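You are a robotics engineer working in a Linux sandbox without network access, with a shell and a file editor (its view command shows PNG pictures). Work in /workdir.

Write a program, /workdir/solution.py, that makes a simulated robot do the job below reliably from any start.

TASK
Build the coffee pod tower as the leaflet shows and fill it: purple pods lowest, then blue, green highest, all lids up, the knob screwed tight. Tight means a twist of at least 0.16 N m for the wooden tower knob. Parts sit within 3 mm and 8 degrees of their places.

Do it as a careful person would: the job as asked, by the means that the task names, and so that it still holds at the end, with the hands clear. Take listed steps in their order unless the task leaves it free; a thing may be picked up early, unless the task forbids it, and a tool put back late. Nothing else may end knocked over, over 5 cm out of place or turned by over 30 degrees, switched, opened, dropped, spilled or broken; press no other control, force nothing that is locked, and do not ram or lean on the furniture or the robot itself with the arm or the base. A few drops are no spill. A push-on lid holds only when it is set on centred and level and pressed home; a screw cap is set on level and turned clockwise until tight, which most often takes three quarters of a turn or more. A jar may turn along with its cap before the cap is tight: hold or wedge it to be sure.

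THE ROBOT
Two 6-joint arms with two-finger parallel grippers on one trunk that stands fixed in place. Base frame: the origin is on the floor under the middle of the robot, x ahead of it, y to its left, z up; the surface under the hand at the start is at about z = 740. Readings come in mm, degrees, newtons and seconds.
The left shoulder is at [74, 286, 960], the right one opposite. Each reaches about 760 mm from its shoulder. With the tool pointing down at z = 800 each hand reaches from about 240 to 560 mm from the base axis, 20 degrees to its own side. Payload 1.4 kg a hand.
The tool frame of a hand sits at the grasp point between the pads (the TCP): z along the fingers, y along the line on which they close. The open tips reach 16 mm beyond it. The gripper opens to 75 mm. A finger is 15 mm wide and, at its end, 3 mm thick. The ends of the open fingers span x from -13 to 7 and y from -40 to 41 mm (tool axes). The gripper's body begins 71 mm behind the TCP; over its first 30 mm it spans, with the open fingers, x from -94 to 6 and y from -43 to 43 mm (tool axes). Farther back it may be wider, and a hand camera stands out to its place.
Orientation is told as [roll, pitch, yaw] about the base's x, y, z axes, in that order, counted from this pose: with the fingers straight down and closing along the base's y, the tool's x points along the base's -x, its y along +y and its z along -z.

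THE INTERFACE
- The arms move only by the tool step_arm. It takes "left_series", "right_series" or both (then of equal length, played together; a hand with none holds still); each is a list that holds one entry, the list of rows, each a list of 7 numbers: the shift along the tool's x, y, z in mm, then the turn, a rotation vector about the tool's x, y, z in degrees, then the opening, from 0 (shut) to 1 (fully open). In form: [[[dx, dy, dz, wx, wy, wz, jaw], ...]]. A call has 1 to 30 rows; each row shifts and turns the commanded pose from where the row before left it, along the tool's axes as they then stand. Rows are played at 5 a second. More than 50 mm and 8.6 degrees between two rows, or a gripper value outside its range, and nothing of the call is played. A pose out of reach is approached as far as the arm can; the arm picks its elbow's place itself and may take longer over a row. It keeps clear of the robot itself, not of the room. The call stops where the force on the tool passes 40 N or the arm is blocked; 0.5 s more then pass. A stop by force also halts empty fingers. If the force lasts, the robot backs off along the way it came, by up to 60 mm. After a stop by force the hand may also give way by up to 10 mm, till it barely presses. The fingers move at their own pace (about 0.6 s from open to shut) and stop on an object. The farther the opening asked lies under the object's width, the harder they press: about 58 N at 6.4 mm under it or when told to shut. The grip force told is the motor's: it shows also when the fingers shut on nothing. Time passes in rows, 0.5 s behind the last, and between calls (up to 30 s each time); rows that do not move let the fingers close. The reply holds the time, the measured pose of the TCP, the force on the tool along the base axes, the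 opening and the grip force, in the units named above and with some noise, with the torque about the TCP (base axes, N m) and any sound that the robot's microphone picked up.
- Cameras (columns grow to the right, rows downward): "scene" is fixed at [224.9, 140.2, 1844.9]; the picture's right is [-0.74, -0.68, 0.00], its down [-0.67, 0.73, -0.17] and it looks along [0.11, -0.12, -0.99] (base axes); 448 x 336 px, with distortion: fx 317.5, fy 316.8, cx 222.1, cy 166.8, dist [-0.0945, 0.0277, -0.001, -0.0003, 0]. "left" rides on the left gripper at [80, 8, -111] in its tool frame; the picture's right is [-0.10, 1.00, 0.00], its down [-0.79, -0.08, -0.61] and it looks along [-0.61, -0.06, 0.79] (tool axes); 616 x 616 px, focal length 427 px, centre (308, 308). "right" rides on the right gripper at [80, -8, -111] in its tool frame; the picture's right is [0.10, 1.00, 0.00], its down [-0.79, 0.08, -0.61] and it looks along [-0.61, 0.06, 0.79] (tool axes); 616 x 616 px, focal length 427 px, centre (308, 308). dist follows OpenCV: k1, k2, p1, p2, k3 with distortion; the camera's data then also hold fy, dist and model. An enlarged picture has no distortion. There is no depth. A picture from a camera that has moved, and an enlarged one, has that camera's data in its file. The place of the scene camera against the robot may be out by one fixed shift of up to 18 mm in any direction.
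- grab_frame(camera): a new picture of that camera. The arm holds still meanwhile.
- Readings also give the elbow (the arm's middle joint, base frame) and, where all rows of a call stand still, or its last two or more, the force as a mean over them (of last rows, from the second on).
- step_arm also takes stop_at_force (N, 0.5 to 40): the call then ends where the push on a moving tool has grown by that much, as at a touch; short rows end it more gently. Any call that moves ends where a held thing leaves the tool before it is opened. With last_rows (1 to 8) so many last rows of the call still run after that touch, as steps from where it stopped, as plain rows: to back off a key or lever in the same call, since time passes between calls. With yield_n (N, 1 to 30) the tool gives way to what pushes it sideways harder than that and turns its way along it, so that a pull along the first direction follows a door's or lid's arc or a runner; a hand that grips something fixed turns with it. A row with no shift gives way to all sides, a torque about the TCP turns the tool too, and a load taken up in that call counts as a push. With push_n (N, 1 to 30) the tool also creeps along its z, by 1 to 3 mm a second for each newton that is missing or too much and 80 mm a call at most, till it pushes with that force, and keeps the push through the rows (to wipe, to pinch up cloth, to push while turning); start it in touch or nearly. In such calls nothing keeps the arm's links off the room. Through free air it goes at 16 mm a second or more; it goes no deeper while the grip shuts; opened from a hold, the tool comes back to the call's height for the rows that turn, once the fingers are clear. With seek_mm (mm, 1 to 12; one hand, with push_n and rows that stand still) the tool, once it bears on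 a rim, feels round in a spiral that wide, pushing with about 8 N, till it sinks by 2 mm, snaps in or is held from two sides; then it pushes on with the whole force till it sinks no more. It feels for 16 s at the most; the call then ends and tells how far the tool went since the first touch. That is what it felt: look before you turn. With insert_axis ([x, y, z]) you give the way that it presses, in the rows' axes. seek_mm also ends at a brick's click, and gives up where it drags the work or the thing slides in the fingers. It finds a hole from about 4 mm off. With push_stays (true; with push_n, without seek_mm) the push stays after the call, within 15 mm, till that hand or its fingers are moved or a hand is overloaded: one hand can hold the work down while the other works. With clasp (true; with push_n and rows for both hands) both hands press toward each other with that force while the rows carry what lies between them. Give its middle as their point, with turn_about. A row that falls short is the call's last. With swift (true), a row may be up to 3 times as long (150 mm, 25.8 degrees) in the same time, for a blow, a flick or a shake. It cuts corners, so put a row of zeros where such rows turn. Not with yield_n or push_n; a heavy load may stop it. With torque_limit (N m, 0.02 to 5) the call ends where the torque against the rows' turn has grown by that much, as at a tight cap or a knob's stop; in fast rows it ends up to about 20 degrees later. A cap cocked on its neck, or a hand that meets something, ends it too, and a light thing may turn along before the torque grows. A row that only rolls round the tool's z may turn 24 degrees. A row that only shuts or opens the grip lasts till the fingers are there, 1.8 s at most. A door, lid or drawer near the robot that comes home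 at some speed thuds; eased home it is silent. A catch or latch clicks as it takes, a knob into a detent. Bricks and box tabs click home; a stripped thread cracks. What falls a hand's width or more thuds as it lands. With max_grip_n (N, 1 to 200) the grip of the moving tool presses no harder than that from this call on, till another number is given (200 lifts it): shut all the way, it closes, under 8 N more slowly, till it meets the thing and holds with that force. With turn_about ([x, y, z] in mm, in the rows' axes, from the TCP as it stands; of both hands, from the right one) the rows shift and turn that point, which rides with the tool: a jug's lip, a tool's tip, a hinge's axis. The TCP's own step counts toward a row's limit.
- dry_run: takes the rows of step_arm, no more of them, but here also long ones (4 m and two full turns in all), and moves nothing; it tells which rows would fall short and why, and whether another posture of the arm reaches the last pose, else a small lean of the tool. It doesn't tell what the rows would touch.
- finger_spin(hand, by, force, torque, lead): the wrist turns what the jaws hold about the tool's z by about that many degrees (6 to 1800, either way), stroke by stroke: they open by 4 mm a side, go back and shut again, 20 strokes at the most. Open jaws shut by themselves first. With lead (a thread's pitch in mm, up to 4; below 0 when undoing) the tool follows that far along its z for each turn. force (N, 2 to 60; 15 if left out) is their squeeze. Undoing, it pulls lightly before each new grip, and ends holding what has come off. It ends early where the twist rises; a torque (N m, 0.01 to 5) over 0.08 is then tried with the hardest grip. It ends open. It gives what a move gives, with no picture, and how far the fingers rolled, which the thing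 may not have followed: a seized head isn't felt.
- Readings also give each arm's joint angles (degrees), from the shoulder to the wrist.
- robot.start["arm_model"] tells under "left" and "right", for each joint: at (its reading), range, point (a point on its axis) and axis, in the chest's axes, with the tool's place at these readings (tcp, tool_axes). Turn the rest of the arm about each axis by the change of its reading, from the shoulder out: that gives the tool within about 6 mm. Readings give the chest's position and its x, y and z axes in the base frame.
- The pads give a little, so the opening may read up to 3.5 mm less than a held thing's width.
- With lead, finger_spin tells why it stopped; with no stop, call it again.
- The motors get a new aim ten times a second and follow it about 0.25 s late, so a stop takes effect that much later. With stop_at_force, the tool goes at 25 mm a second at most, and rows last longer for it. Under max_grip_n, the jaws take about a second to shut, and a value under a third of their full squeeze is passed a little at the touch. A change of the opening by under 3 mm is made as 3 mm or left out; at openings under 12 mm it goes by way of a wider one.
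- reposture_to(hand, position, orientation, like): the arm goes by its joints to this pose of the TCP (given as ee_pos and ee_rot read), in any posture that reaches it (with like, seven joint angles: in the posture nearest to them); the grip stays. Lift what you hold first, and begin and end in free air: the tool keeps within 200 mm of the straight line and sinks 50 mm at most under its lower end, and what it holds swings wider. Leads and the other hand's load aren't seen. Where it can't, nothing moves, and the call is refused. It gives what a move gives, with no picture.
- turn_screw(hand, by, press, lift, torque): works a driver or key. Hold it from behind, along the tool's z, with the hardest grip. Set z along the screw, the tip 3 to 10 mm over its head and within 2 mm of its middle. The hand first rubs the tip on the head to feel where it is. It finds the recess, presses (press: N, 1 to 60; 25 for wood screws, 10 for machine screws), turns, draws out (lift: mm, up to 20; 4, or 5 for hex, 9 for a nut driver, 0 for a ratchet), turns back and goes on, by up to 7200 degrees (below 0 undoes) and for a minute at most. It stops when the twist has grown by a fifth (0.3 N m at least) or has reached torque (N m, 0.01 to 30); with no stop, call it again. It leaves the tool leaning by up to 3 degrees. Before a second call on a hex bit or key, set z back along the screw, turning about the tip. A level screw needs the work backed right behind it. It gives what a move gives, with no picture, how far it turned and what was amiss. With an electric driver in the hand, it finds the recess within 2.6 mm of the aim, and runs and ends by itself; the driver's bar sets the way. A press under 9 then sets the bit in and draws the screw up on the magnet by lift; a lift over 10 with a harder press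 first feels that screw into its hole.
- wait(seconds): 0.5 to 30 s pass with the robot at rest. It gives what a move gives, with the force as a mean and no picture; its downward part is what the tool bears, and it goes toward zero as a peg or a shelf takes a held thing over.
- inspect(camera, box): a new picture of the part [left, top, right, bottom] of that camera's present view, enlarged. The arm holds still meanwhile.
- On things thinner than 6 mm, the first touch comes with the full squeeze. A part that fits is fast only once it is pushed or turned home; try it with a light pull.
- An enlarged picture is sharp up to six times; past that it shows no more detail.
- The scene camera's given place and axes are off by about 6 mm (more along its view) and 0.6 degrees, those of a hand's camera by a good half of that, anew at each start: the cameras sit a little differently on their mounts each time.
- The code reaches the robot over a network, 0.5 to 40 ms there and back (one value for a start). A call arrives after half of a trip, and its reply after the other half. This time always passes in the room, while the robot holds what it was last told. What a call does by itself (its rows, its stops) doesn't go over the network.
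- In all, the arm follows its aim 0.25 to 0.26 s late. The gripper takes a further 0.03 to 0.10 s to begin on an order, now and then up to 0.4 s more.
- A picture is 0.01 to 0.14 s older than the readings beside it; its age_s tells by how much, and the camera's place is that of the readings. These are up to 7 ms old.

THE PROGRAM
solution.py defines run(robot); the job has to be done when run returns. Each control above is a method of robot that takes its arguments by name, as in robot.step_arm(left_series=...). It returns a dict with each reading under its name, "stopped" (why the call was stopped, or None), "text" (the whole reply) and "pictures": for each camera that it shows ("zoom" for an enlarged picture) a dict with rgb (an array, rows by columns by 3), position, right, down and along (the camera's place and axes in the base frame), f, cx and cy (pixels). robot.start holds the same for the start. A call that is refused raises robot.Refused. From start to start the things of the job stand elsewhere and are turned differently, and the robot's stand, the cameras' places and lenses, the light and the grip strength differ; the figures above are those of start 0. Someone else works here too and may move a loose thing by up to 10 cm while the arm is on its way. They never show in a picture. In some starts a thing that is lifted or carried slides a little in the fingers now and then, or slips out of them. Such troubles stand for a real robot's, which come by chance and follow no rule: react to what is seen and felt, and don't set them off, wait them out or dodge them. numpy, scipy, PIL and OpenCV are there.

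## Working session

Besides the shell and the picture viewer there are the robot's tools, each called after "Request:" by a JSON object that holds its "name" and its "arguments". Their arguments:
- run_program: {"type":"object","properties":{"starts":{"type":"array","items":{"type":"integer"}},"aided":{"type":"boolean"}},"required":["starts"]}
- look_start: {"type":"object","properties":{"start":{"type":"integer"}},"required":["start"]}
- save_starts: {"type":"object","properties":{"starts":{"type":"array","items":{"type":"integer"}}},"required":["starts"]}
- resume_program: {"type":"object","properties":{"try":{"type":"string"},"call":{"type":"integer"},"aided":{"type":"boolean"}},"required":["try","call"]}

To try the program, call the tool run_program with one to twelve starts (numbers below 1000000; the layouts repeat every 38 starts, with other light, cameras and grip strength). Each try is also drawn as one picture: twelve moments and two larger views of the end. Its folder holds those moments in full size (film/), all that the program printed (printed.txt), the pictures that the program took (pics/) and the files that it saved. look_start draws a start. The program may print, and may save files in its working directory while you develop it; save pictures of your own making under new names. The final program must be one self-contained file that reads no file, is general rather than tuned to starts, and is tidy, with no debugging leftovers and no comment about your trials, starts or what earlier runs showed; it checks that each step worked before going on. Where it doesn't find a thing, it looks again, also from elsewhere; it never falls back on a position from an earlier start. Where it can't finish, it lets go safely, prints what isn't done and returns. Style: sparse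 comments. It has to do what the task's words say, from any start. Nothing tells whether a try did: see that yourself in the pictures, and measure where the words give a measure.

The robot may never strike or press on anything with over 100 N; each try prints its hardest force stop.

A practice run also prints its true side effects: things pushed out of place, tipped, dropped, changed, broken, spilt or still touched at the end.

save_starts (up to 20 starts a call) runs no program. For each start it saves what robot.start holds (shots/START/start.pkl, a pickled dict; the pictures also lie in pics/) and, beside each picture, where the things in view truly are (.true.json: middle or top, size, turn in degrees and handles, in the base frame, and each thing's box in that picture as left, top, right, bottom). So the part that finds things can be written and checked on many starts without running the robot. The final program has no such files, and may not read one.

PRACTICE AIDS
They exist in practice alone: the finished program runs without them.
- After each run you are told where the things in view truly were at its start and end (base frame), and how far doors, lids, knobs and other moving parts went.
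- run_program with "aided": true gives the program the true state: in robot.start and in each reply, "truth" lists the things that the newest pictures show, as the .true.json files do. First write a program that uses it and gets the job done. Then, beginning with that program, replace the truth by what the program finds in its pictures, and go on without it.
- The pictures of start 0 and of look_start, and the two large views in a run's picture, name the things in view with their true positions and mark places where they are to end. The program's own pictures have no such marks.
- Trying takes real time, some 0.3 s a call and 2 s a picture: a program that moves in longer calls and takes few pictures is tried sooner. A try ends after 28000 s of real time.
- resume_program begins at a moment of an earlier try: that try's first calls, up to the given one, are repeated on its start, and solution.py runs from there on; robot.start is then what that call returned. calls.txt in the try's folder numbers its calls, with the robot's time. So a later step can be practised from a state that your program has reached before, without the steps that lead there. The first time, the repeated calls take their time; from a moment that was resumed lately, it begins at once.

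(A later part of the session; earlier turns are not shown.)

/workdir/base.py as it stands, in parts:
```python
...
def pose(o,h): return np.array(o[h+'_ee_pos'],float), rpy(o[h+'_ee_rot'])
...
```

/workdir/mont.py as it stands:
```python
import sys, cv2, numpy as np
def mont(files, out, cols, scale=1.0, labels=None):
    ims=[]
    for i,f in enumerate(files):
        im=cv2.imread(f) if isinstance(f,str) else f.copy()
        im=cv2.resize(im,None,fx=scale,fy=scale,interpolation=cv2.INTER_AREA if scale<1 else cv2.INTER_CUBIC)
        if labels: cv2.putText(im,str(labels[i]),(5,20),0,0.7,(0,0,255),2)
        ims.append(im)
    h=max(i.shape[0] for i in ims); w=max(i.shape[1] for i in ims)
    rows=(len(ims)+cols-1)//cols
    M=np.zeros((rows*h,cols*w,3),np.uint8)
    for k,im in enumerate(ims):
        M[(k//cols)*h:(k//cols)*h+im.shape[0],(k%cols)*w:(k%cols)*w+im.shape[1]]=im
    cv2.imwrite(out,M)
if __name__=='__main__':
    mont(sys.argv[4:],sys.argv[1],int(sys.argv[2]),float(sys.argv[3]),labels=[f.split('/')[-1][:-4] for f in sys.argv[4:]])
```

View /workdir/view/a.png

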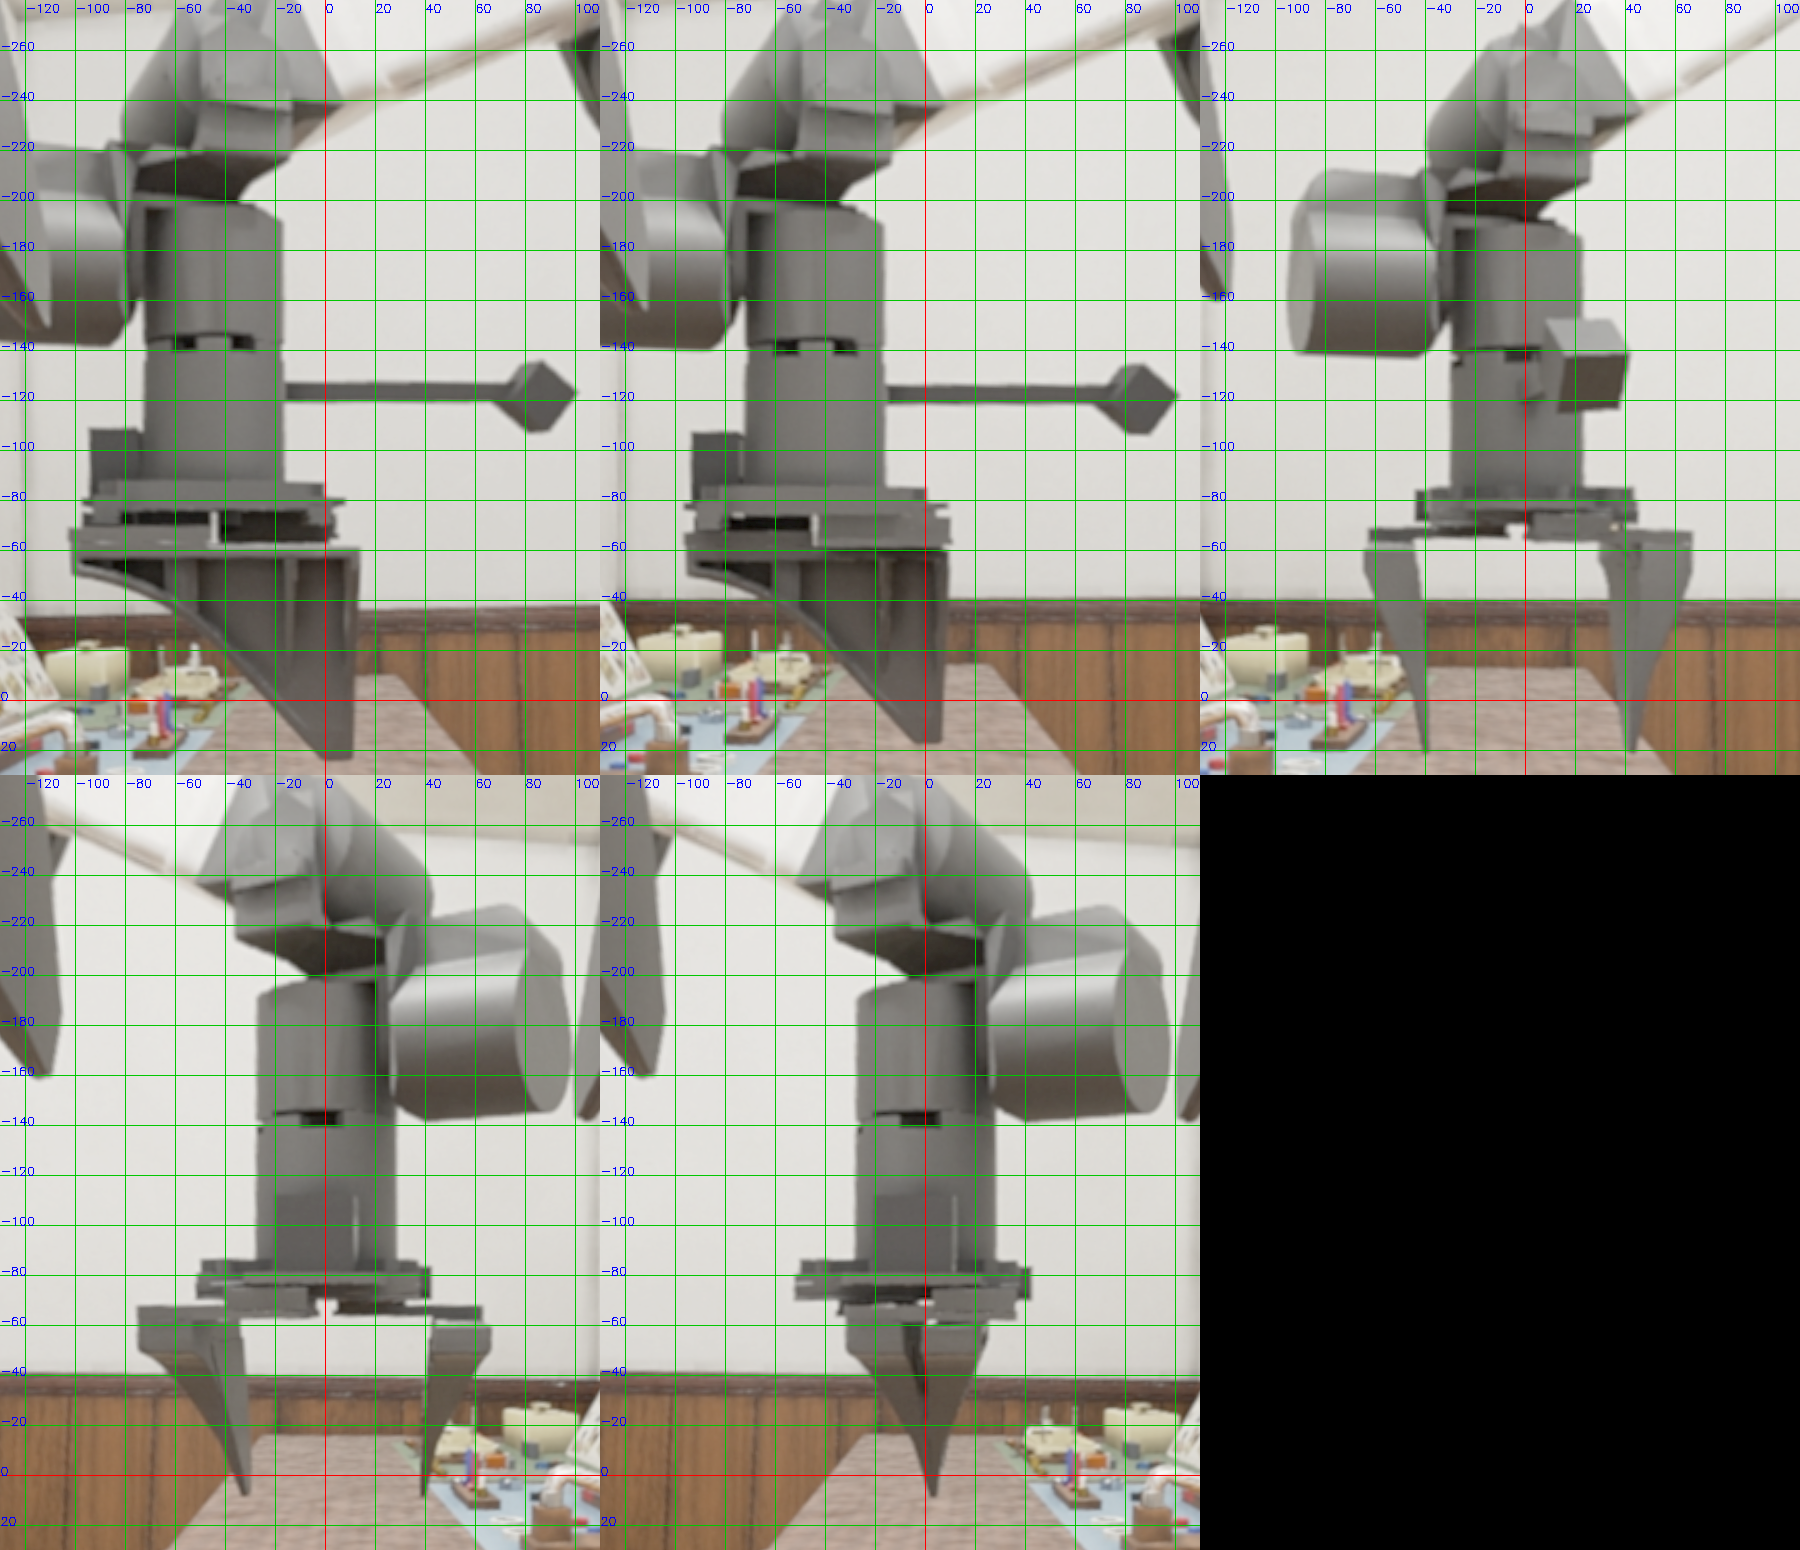

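```bash
cd /workdir; cat > k2.py <<'E'
import numpy as np
from scipy.spatial.transform import Rotation as Rot
rad=np.radians
DOWN=np.diag([-1.,1.,-1.])
LO,HI=rad([-140,-88,-88,-178,-88,-118]),rad([140,118,85,-2,88,118])
def turn(k,a):
    a=np.asarray(a,float); R=np.zeros(a.shape+(3,3)); i,j=(k+1)%3,(k+2)%3
    R[...,k,k]=1; R[...,i,i]=R[...,j,j]=np.cos(a); R[...,j,i]=np.sin(a); R[...,i,j]=-np.sin(a); return R
def aim(yaw,tilt): return turn(2,rad(yaw))@turn(1,rad(tilt))@DOWN
def ik(base,p,R):
    Rw=R@DOWN; w=p-Rw@[-44,0,-166.3]-base; a=np.arctan2(w[...,1],w[...,0]); M=turn(2,-a)@Rw
    s=np.arctan2(M[...,0,2],M[...,2,2]); e=-np.arcsin(np.clip(M[...,1,2],-1,1)); g=np.arctan2(M[...,1,0],M[...,1,1])
    r=np.hypot(w[...,0],w[...,1])-20+74*np.sin(s); z=w[...,2]+74*np.cos(s); L1,L2=264,np.hypot(245,60)
    with np.errstate(invalid='ignore'): k=np.arccos((r*r+z*z-L1*L1-L2*L2)/(2*L1*L2))
    b=np.arctan2(r,z)-np.arctan2(L2*np.sin(k),L1+L2*np.cos(k)); c=k-np.arctan2(245,60)
    return np.stack([a,b,c,s-b-c,e,g],-1)
def margin(q): return np.nan_to_num(np.degrees(np.minimum(q-LO,HI-q)).min(-1),nan=-99)
E
python3 - <<'E'
from k2 import *
import pickle
from base import pose
np.set_printoptions(precision=1,suppress=True,linewidth=200)
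s=pickle.load(open('shots/1/start.pkl','rb'))
for h,y in (('left',300),('right',-300)): print(np.degrees(ik(np.array([60,y,960.]),*pose(s,h))),s[h+'_joint angles'])
r=np.arange(150,800,5.)
for z in (765,800,870,950,985,1010):
    print('z',z)
    for t in (-45,-30,-15,0,12,22):
        row=[]
        for yaw in (0,30,60,90,105,115):
            q=ik(np.array([0,0,960.]),np.c_[r,0*r,0*r+z],np.broadcast_to(aim(yaw,t),(len(r),3,3))); ok=(margin(q)>3)&(np.degrees(q[:,2])>-60)
            row.append('%3d-%3d'%(r[ok].min(),r[ok].max()) if ok.any() else '   -   ')
        print('  t',t,'\t',row)
E
python3 - <<'E'
import pickle,cv2,numpy as np,json
from mont import mont
ims=[]
for i in (0,2,3,5,7,8,9,11,12,13,15,16,17,19,21,22,26,27,28,31):
    s=pickle.load(open(f'shots/{i}/start.pkl','rb')); c=s['pictures']['scene']
    X,Y=np.meshgrid(np.arange(950,50,-3.),np.arange(900,-600,-3.),indexing='ij'); P=np.stack([X,Y,X*0+745],-1)
    Q=(P-c['position'])@np.array([c['right'],c['down'],c['along']]).T; x=Q[...,:2]/Q[...,2:]; r2=(x*x).sum(-1,keepdims=True); x=x*(1+c['dist'][0]*r2+c['dist'][1]*r2*r2)
    uv=(x*c['f']+[c['cx'],c['cy']]).astype(np.float32); im=cv2.remap(c['rgb'][:,:,::-1].copy(),uv[...,0],uv[...,1],cv2.INTER_CUBIC)
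    for y in (300,-300): cv2.circle(im,(int((900-y)/3),int((950-60)/3)),int(400/3),(0,0,255),1)
    ims.append(im)
mont(ims,'view/a.png',4,0.95,[0,2,3,5,7,8,9,11,12,13,15,16,17,19,21,22,26,27,28,31])
E
```

```text
[-34.1  20.8  -7.1 -14.8  -0.3  34. ] [34.1, 20.8, 0.0, 82.9, 75.3, 89.7, 33.9]
[ 25.4   6.2   5.9 -12.3   0.4 -25.5] [25.4, 6.1, 0.0, 95.9, 77.7, 89.6, 25.5]
z 765
  t -45 	 ['260-665', '230-650', '150-590', '265-510', '   -   ', '   -   ']
  t -30 	 ['195-610', '180-600', '150-565', '150-520', '345-500', '   -   ']
  t -15 	 ['150-545', '150-545', '150-535', '150-525', '150-520', '   -   ']
  t 0 	 ['150-485', '150-490', '150-505', '150-525', '150-535', '150-545']
  t 12 	 ['150-435', '150-445', '150-475', '150-520', '150-545', '150-560']
  t 22 	 ['150-385', '150-405', '150-450', '150-510', '150-550', '150-570']
z 800
  t -45 	 ['250-665', '215-645', '150-590', '265-505', '   -   ', '   -   ']
  t -30 	 ['175-605', '155-595', '150-560', '150-515', '345-490', '   -   ']
  t -15 	 ['150-540', '150-540', '150-530', '150-520', '150-515', '   -   ']
  t 0 	 ['150-480', '150-485', '150-500', '150-520', '150-530', '150-540']
  t 12 	 ['150-430', '150-440', '150-470', '150-515', '150-540', '150-555']
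  t 22 	 ['150-375', '150-390', '150-445', '150-510', '150-545', '150-570']
z 870
  t -45 	 ['150-655', '150-635', '150-575', '265-475', '   -   ', '   -   ']
  t -30 	 ['150-590', '150-580', '150-545', '150-495', '345-450', '   -   ']
  t -15 	 ['150-525', '150-520', '150-515', '150-505', '150-490', '   -   ']
  t 0 	 ['150-460', '150-465', '150-480', '150-505', '150-515', '150-525']
  t 12 	 ['150-395', '150-405', '150-445', '150-500', '150-525', '150-540']
  t 22 	 ['150-330', '150-350', '150-410', '150-495', '150-535', '150-555']
z 950
  t -45 	 ['150-630', '150-610', '150-550', '265-375', '   -   ', '   -   ']
  t -30 	 ['150-560', '150-550', '150-515', '150-425', '   -   ', '   -   ']
  t -15 	 ['150-490', '150-490', '150-475', '150-440', '150-415', '   -   ']
  t 0 	 ['150-405', '150-410', '150-425', '150-445', '150-455', '150-465']
  t 12 	 ['150-305', '150-325', '150-375', '150-445', '150-480', '150-505']
  t 22 	 ['150-205', '150-235', '150-320', '150-440', '150-495', '150-530']
z 985
  t -45 	 ['150-615', '150-595', '155-530', '   -   ', '   -   ', '   -   ']
  t -30 	 ['150-540', '150-530', '150-495', '205-360', '   -   ', '   -   ']
  t -15 	 ['150-470', '150-465', '150-445', '150-390', '185-350', '   -   ']
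  t 0 	 ['150-360', '150-365', '150-380', '150-400', '150-410', '150-420']
  t 12 	 ['   -   ', '160-220', '150-305', '150-395', '150-440', '150-470']
  t 22 	 ['   -   ', '   -   ', '   -   ', '150-390', '150-460', '150-500']
z 1010
  t -45 	 ['150-600', '150-580', '175-515', '   -   ', '   -   ', '   -   ']
  t -30 	 ['150-525', '150-515', '150-470', '   -   ', '   -   ', '   -   ']
  t -15 	 ['150-450', '150-440', '150-410', '215-325', '   -   ', '   -   ']
  t 0 	 ['150-300', '155-305', '165-320', '190-345', '200-355', '205-360']
  t 12 	 ['   -   ', '   -   ', '   -   ', '200-340', '185-400', '180-435']
  t 22 	 ['   -   ', '   -   ', '   -   ', '230-315', '185-425', '175-475']
```

View /workdir/view/a.png

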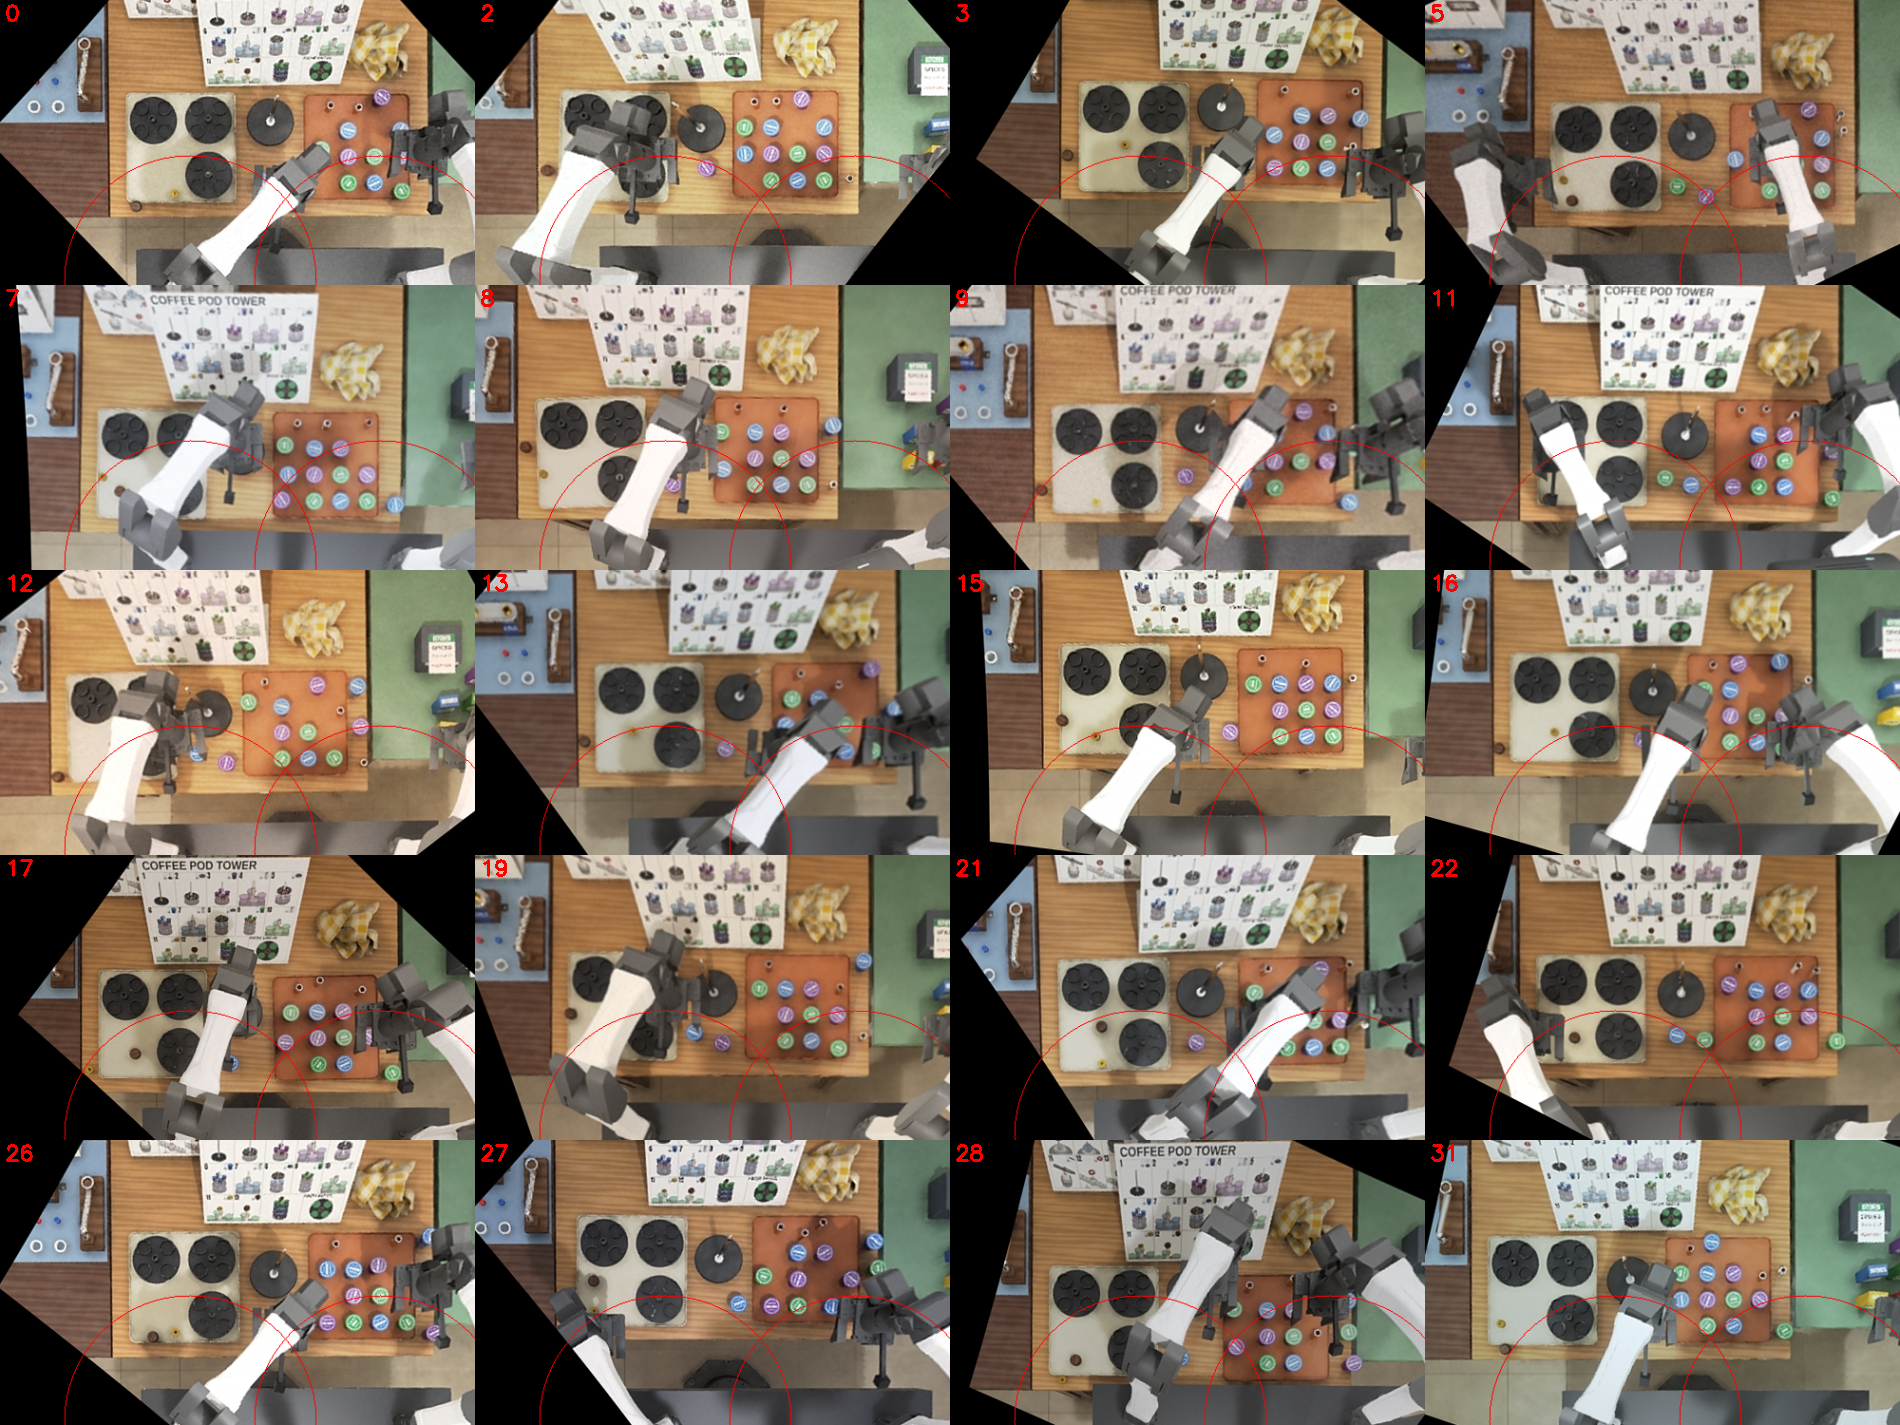

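```bash
cd /workdir; ls; cat base.py; cat k2.py; cat vis.py
```

```text
an1.py
an2.py
an3.py
an4.py
an5.py
ba0left.pkl
ba0right.pkl
ba7left.pkl
ba7right.pkl
base.py
fit0.pkl
fit7.pkl
grip_views.pkl
k2.py
kin.py
mont.py
o0.txt
o7.txt
pics
runs
shots
solution.py
start0
view
vis.py
import numpy as np, cv2, pickle
from scipy.spatial.transform import Rotation as Rot
R0=np.diag([-1.,1.,-1.])
def rpy(r): return Rot.from_euler('xyz',r,degrees=True).as_matrix()@R0
def pose(o,h): return np.array(o[h+'_ee_pos'],float), rpy(o[h+'_ee_rot'])
def rows_to(p0,Ra,p1,Rb,jaw,step=40,turn=8):
    w=Rot.from_matrix(Ra.T@Rb).as_rotvec(degrees=True)
    n=int(max(1,np.ceil(np.linalg.norm(p1-p0)/step),np.ceil(np.linalg.norm(w)/turn)))
    rows=[];R=Ra
    for i in range(n):
        rows.append([*map(float,R.T@(p1-p0)/n),*map(float,w/n),jaw]); R=R@Rot.from_rotvec(w/n,degrees=True).as_matrix()
    return rows
class Dev:
    def __init__(s,robot):
        s.r=robot; s.o=robot.start; s.cmd={h:pose(s.o,h) for h in ('left','right')}; s.jaw={'left':1.0,'right':1.0}; s.log=[]
    def go(s,h,p,r,jaw=None,**k):
        if jaw is not None: s.jaw[h]=jaw
        R=rpy(r) if np.ndim(r)==1 else r; p=np.array(p,float)
        rows=rows_to(*s.cmd[h],p,R,s.jaw[h],k.pop('step',40))
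        while rows:
            s.o=s.r.step_arm(**{h+'_series':[rows[:30]]},**k); rows=rows[30:]
        s.cmd[h]=(p,R); pm,Rm=pose(s.o,h)
        print(h,'go',p,np.round(r,1) if np.ndim(r)==1 else '','err',np.round(pm-p,1),np.round(Rot.from_matrix(Rm@R.T).as_rotvec(degrees=True),1),'F',s.o[h+'_force'],'q',s.o[h+'_joint angles'],s.o['stopped'])
        return s.o
    def pic(s,h,box=None,tag=''):
        o=s.r.grab_frame(camera=h) if box is None else s.r.inspect(camera=h,box=box)
        p=o['pictures'][h if box is None else 'zoom']
        s.log.append(dict(cam=h,pic=p,o={k:v for k,v in s.o.items() if k!='pictures'},o2={k:v for k,v in o.items() if k!='pictures'},cmd=dict(s.cmd),tag=tag,box=box))
        return p
    def save(s,name='log.pkl'):
        pickle.dump(dict(start=s.r.start,log=s.log),open(name,'wb'))
import numpy as np
from scipy.spatial.transform import Rotation as Rot
rad=np.radians
DOWN=np.diag([-1.,1.,-1.])
LO,HI=rad([-140,-88,-88,-178,-88,-118]),rad([140,118,85,-2,88,118])
def turn(k,a):
    a=np.asarray(a,float); R=np.zeros(a.shape+(3,3)); i,j=(k+1)%3,(k+2)%3
    R[...,k,k]=1; R[...,i,i]=R[...,j,j]=np.cos(a); R[...,j,i]=np.sin(a); R[...,i,j]=-np.sin(a); return R
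def aim(yaw,tilt): return turn(2,rad(yaw))@turn(1,rad(tilt))@DOWN
def ik(base,p,R):
    Rw=R@DOWN; w=p-Rw@[-44,0,-166.3]-base; a=np.arctan2(w[...,1],w[...,0]); M=turn(2,-a)@Rw
    s=np.arctan2(M[...,0,2],M[...,2,2]); e=-np.arcsin(np.clip(M[...,1,2],-1,1)); g=np.arctan2(M[...,1,0],M[...,1,1])
    r=np.hypot(w[...,0],w[...,1])-20+74*np.sin(s); z=w[...,2]+74*np.cos(s); L1,L2=264,np.hypot(245,60)
    with np.errstate(invalid='ignore'): k=np.arccos((r*r+z*z-L1*L1-L2*L2)/(2*L1*L2))
    b=np.arctan2(r,z)-np.arctan2(L2*np.sin(k),L1+L2*np.cos(k)); c=k-np.arctan2(245,60)
    return np.stack([a,b,c,s-b-c,e,g],-1)
def margin(q): return np.nan_to_num(np.degrees(np.minimum(q-LO,HI-q)).min(-1),nan=-99)
import numpy as np, cv2
from scipy.ndimage import map_coordinates
from kin import *
class Cam:
    def __init__(s,pic):
        s.rgb=pic['rgb']; s.f=pic['f']; s.c=np.array([pic['cx'],pic['cy']])-0.5
        s.p=np.array(pic['position'],float); u,_,v=np.linalg.svd(np.array([pic['right'],pic['down'],pic['along']]).T); s.R=u@v
        s.img=cv2.GaussianBlur(s.rgb.astype(np.float32),(0,0),0.7); s.mask=np.ones(s.rgb.shape[:2],np.uint8)
    def proj(s,P):
        Q=(P-s.p)@s.R; return Q[...,:2]/np.maximum(Q[...,2:],1)*s.f+s.c
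    def ray(s,uv):
        uv=np.asarray(uv,float); d=np.concatenate([(uv-s.c)/s.f,np.ones(uv.shape[:-1]+(1,))],-1); return d@s.R.T
    def hit(s,uv,z):
        d=s.ray(uv); return s.p+d*((z-s.p[2])/d[...,2:])
    def samp(s,uv,img=None):
        uv=uv.astype(np.float32); return cv2.remap(s.img if img is None else img,uv[...,0],uv[...,1],cv2.INTER_LINEAR,borderMode=cv2.BORDER_CONSTANT)
    def rect(s,z,x0,x1,y0,y1,res=1.):
        X,Y=np.meshgrid(np.arange(x0,x1,res),np.arange(y0,y1,res)); uv=s.proj(np.stack([X,Y,X*0+z],-1))
        return s.samp(uv),s.samp(uv,s.mask.astype(np.float32))>0.99
def gmask(h):
    m=np.ones((616,616),np.uint8)
    P=np.array([[0,445],[60,375],[130,315],[180,250],[205,250],[216,290],[216,440],[405,440],[402,232],[428,232],[480,295],[560,345],[616,415],[616,616],[0,616]])
    cv2.fillPoly(m,[P],0); m[:3]=0;m[:,:3]=0;m[:,-3:]=0
    return m if h=='left' else m[:,::-1].copy()
def circ(c,r,n=72):
    a=np.arange(n)*2*np.pi/n; N=np.stack([np.cos(a),np.sin(a),0*a],1); return np.asarray(c)+r*N,N
def search(cam,P,N,rng,kind='edge',thr=3):
    uv=cam.proj(P); T=cam.proj(P+np.cross([0,0,.1],N))-uv; n=np.stack([T[:,1],-T[:,0]],1); n/=np.linalg.norm(n,axis=1)[:,None]+1e-9
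    n*=np.sign(((cam.proj(P+0.1*N)-uv)*n).sum(1))[:,None]
    t=np.arange(-rng-2,rng+2.01,0.5); S=uv[:,None]+t[None,:,None]*n[:,None]
    I=cam.samp(S); ok=cam.samp(S,cam.mask.astype(np.float32)).min(1)>0.99
    G=I.mean(2)
    if kind=='ridge': W=I.min(2); g=2*W[:,4:-4]-W[:,:-8]-W[:,8:]
    elif kind=='up': g=G[:,5:-3]-G[:,3:-5]
    elif kind=='down': g=G[:,3:-5]-G[:,5:-3]
    else: g=np.linalg.norm(I[:,5:-3]-I[:,3:-5],axis=2)/1.7
    t=t[4:-4]; k=g.argmax(1); i=np.arange(len(P)); ok&=(k>0)&(k<len(t)-1)&(g[i,k]>thr); k=np.clip(k,1,len(t)-2)
    a,b,c=g[i,k-1],g[i,k],g[i,k+1]; d=t[k]+0.25*(a-c)/np.minimum(a-2*b+c,-1e-6)
    return uv+d[:,None]*n,n,ok,b
```

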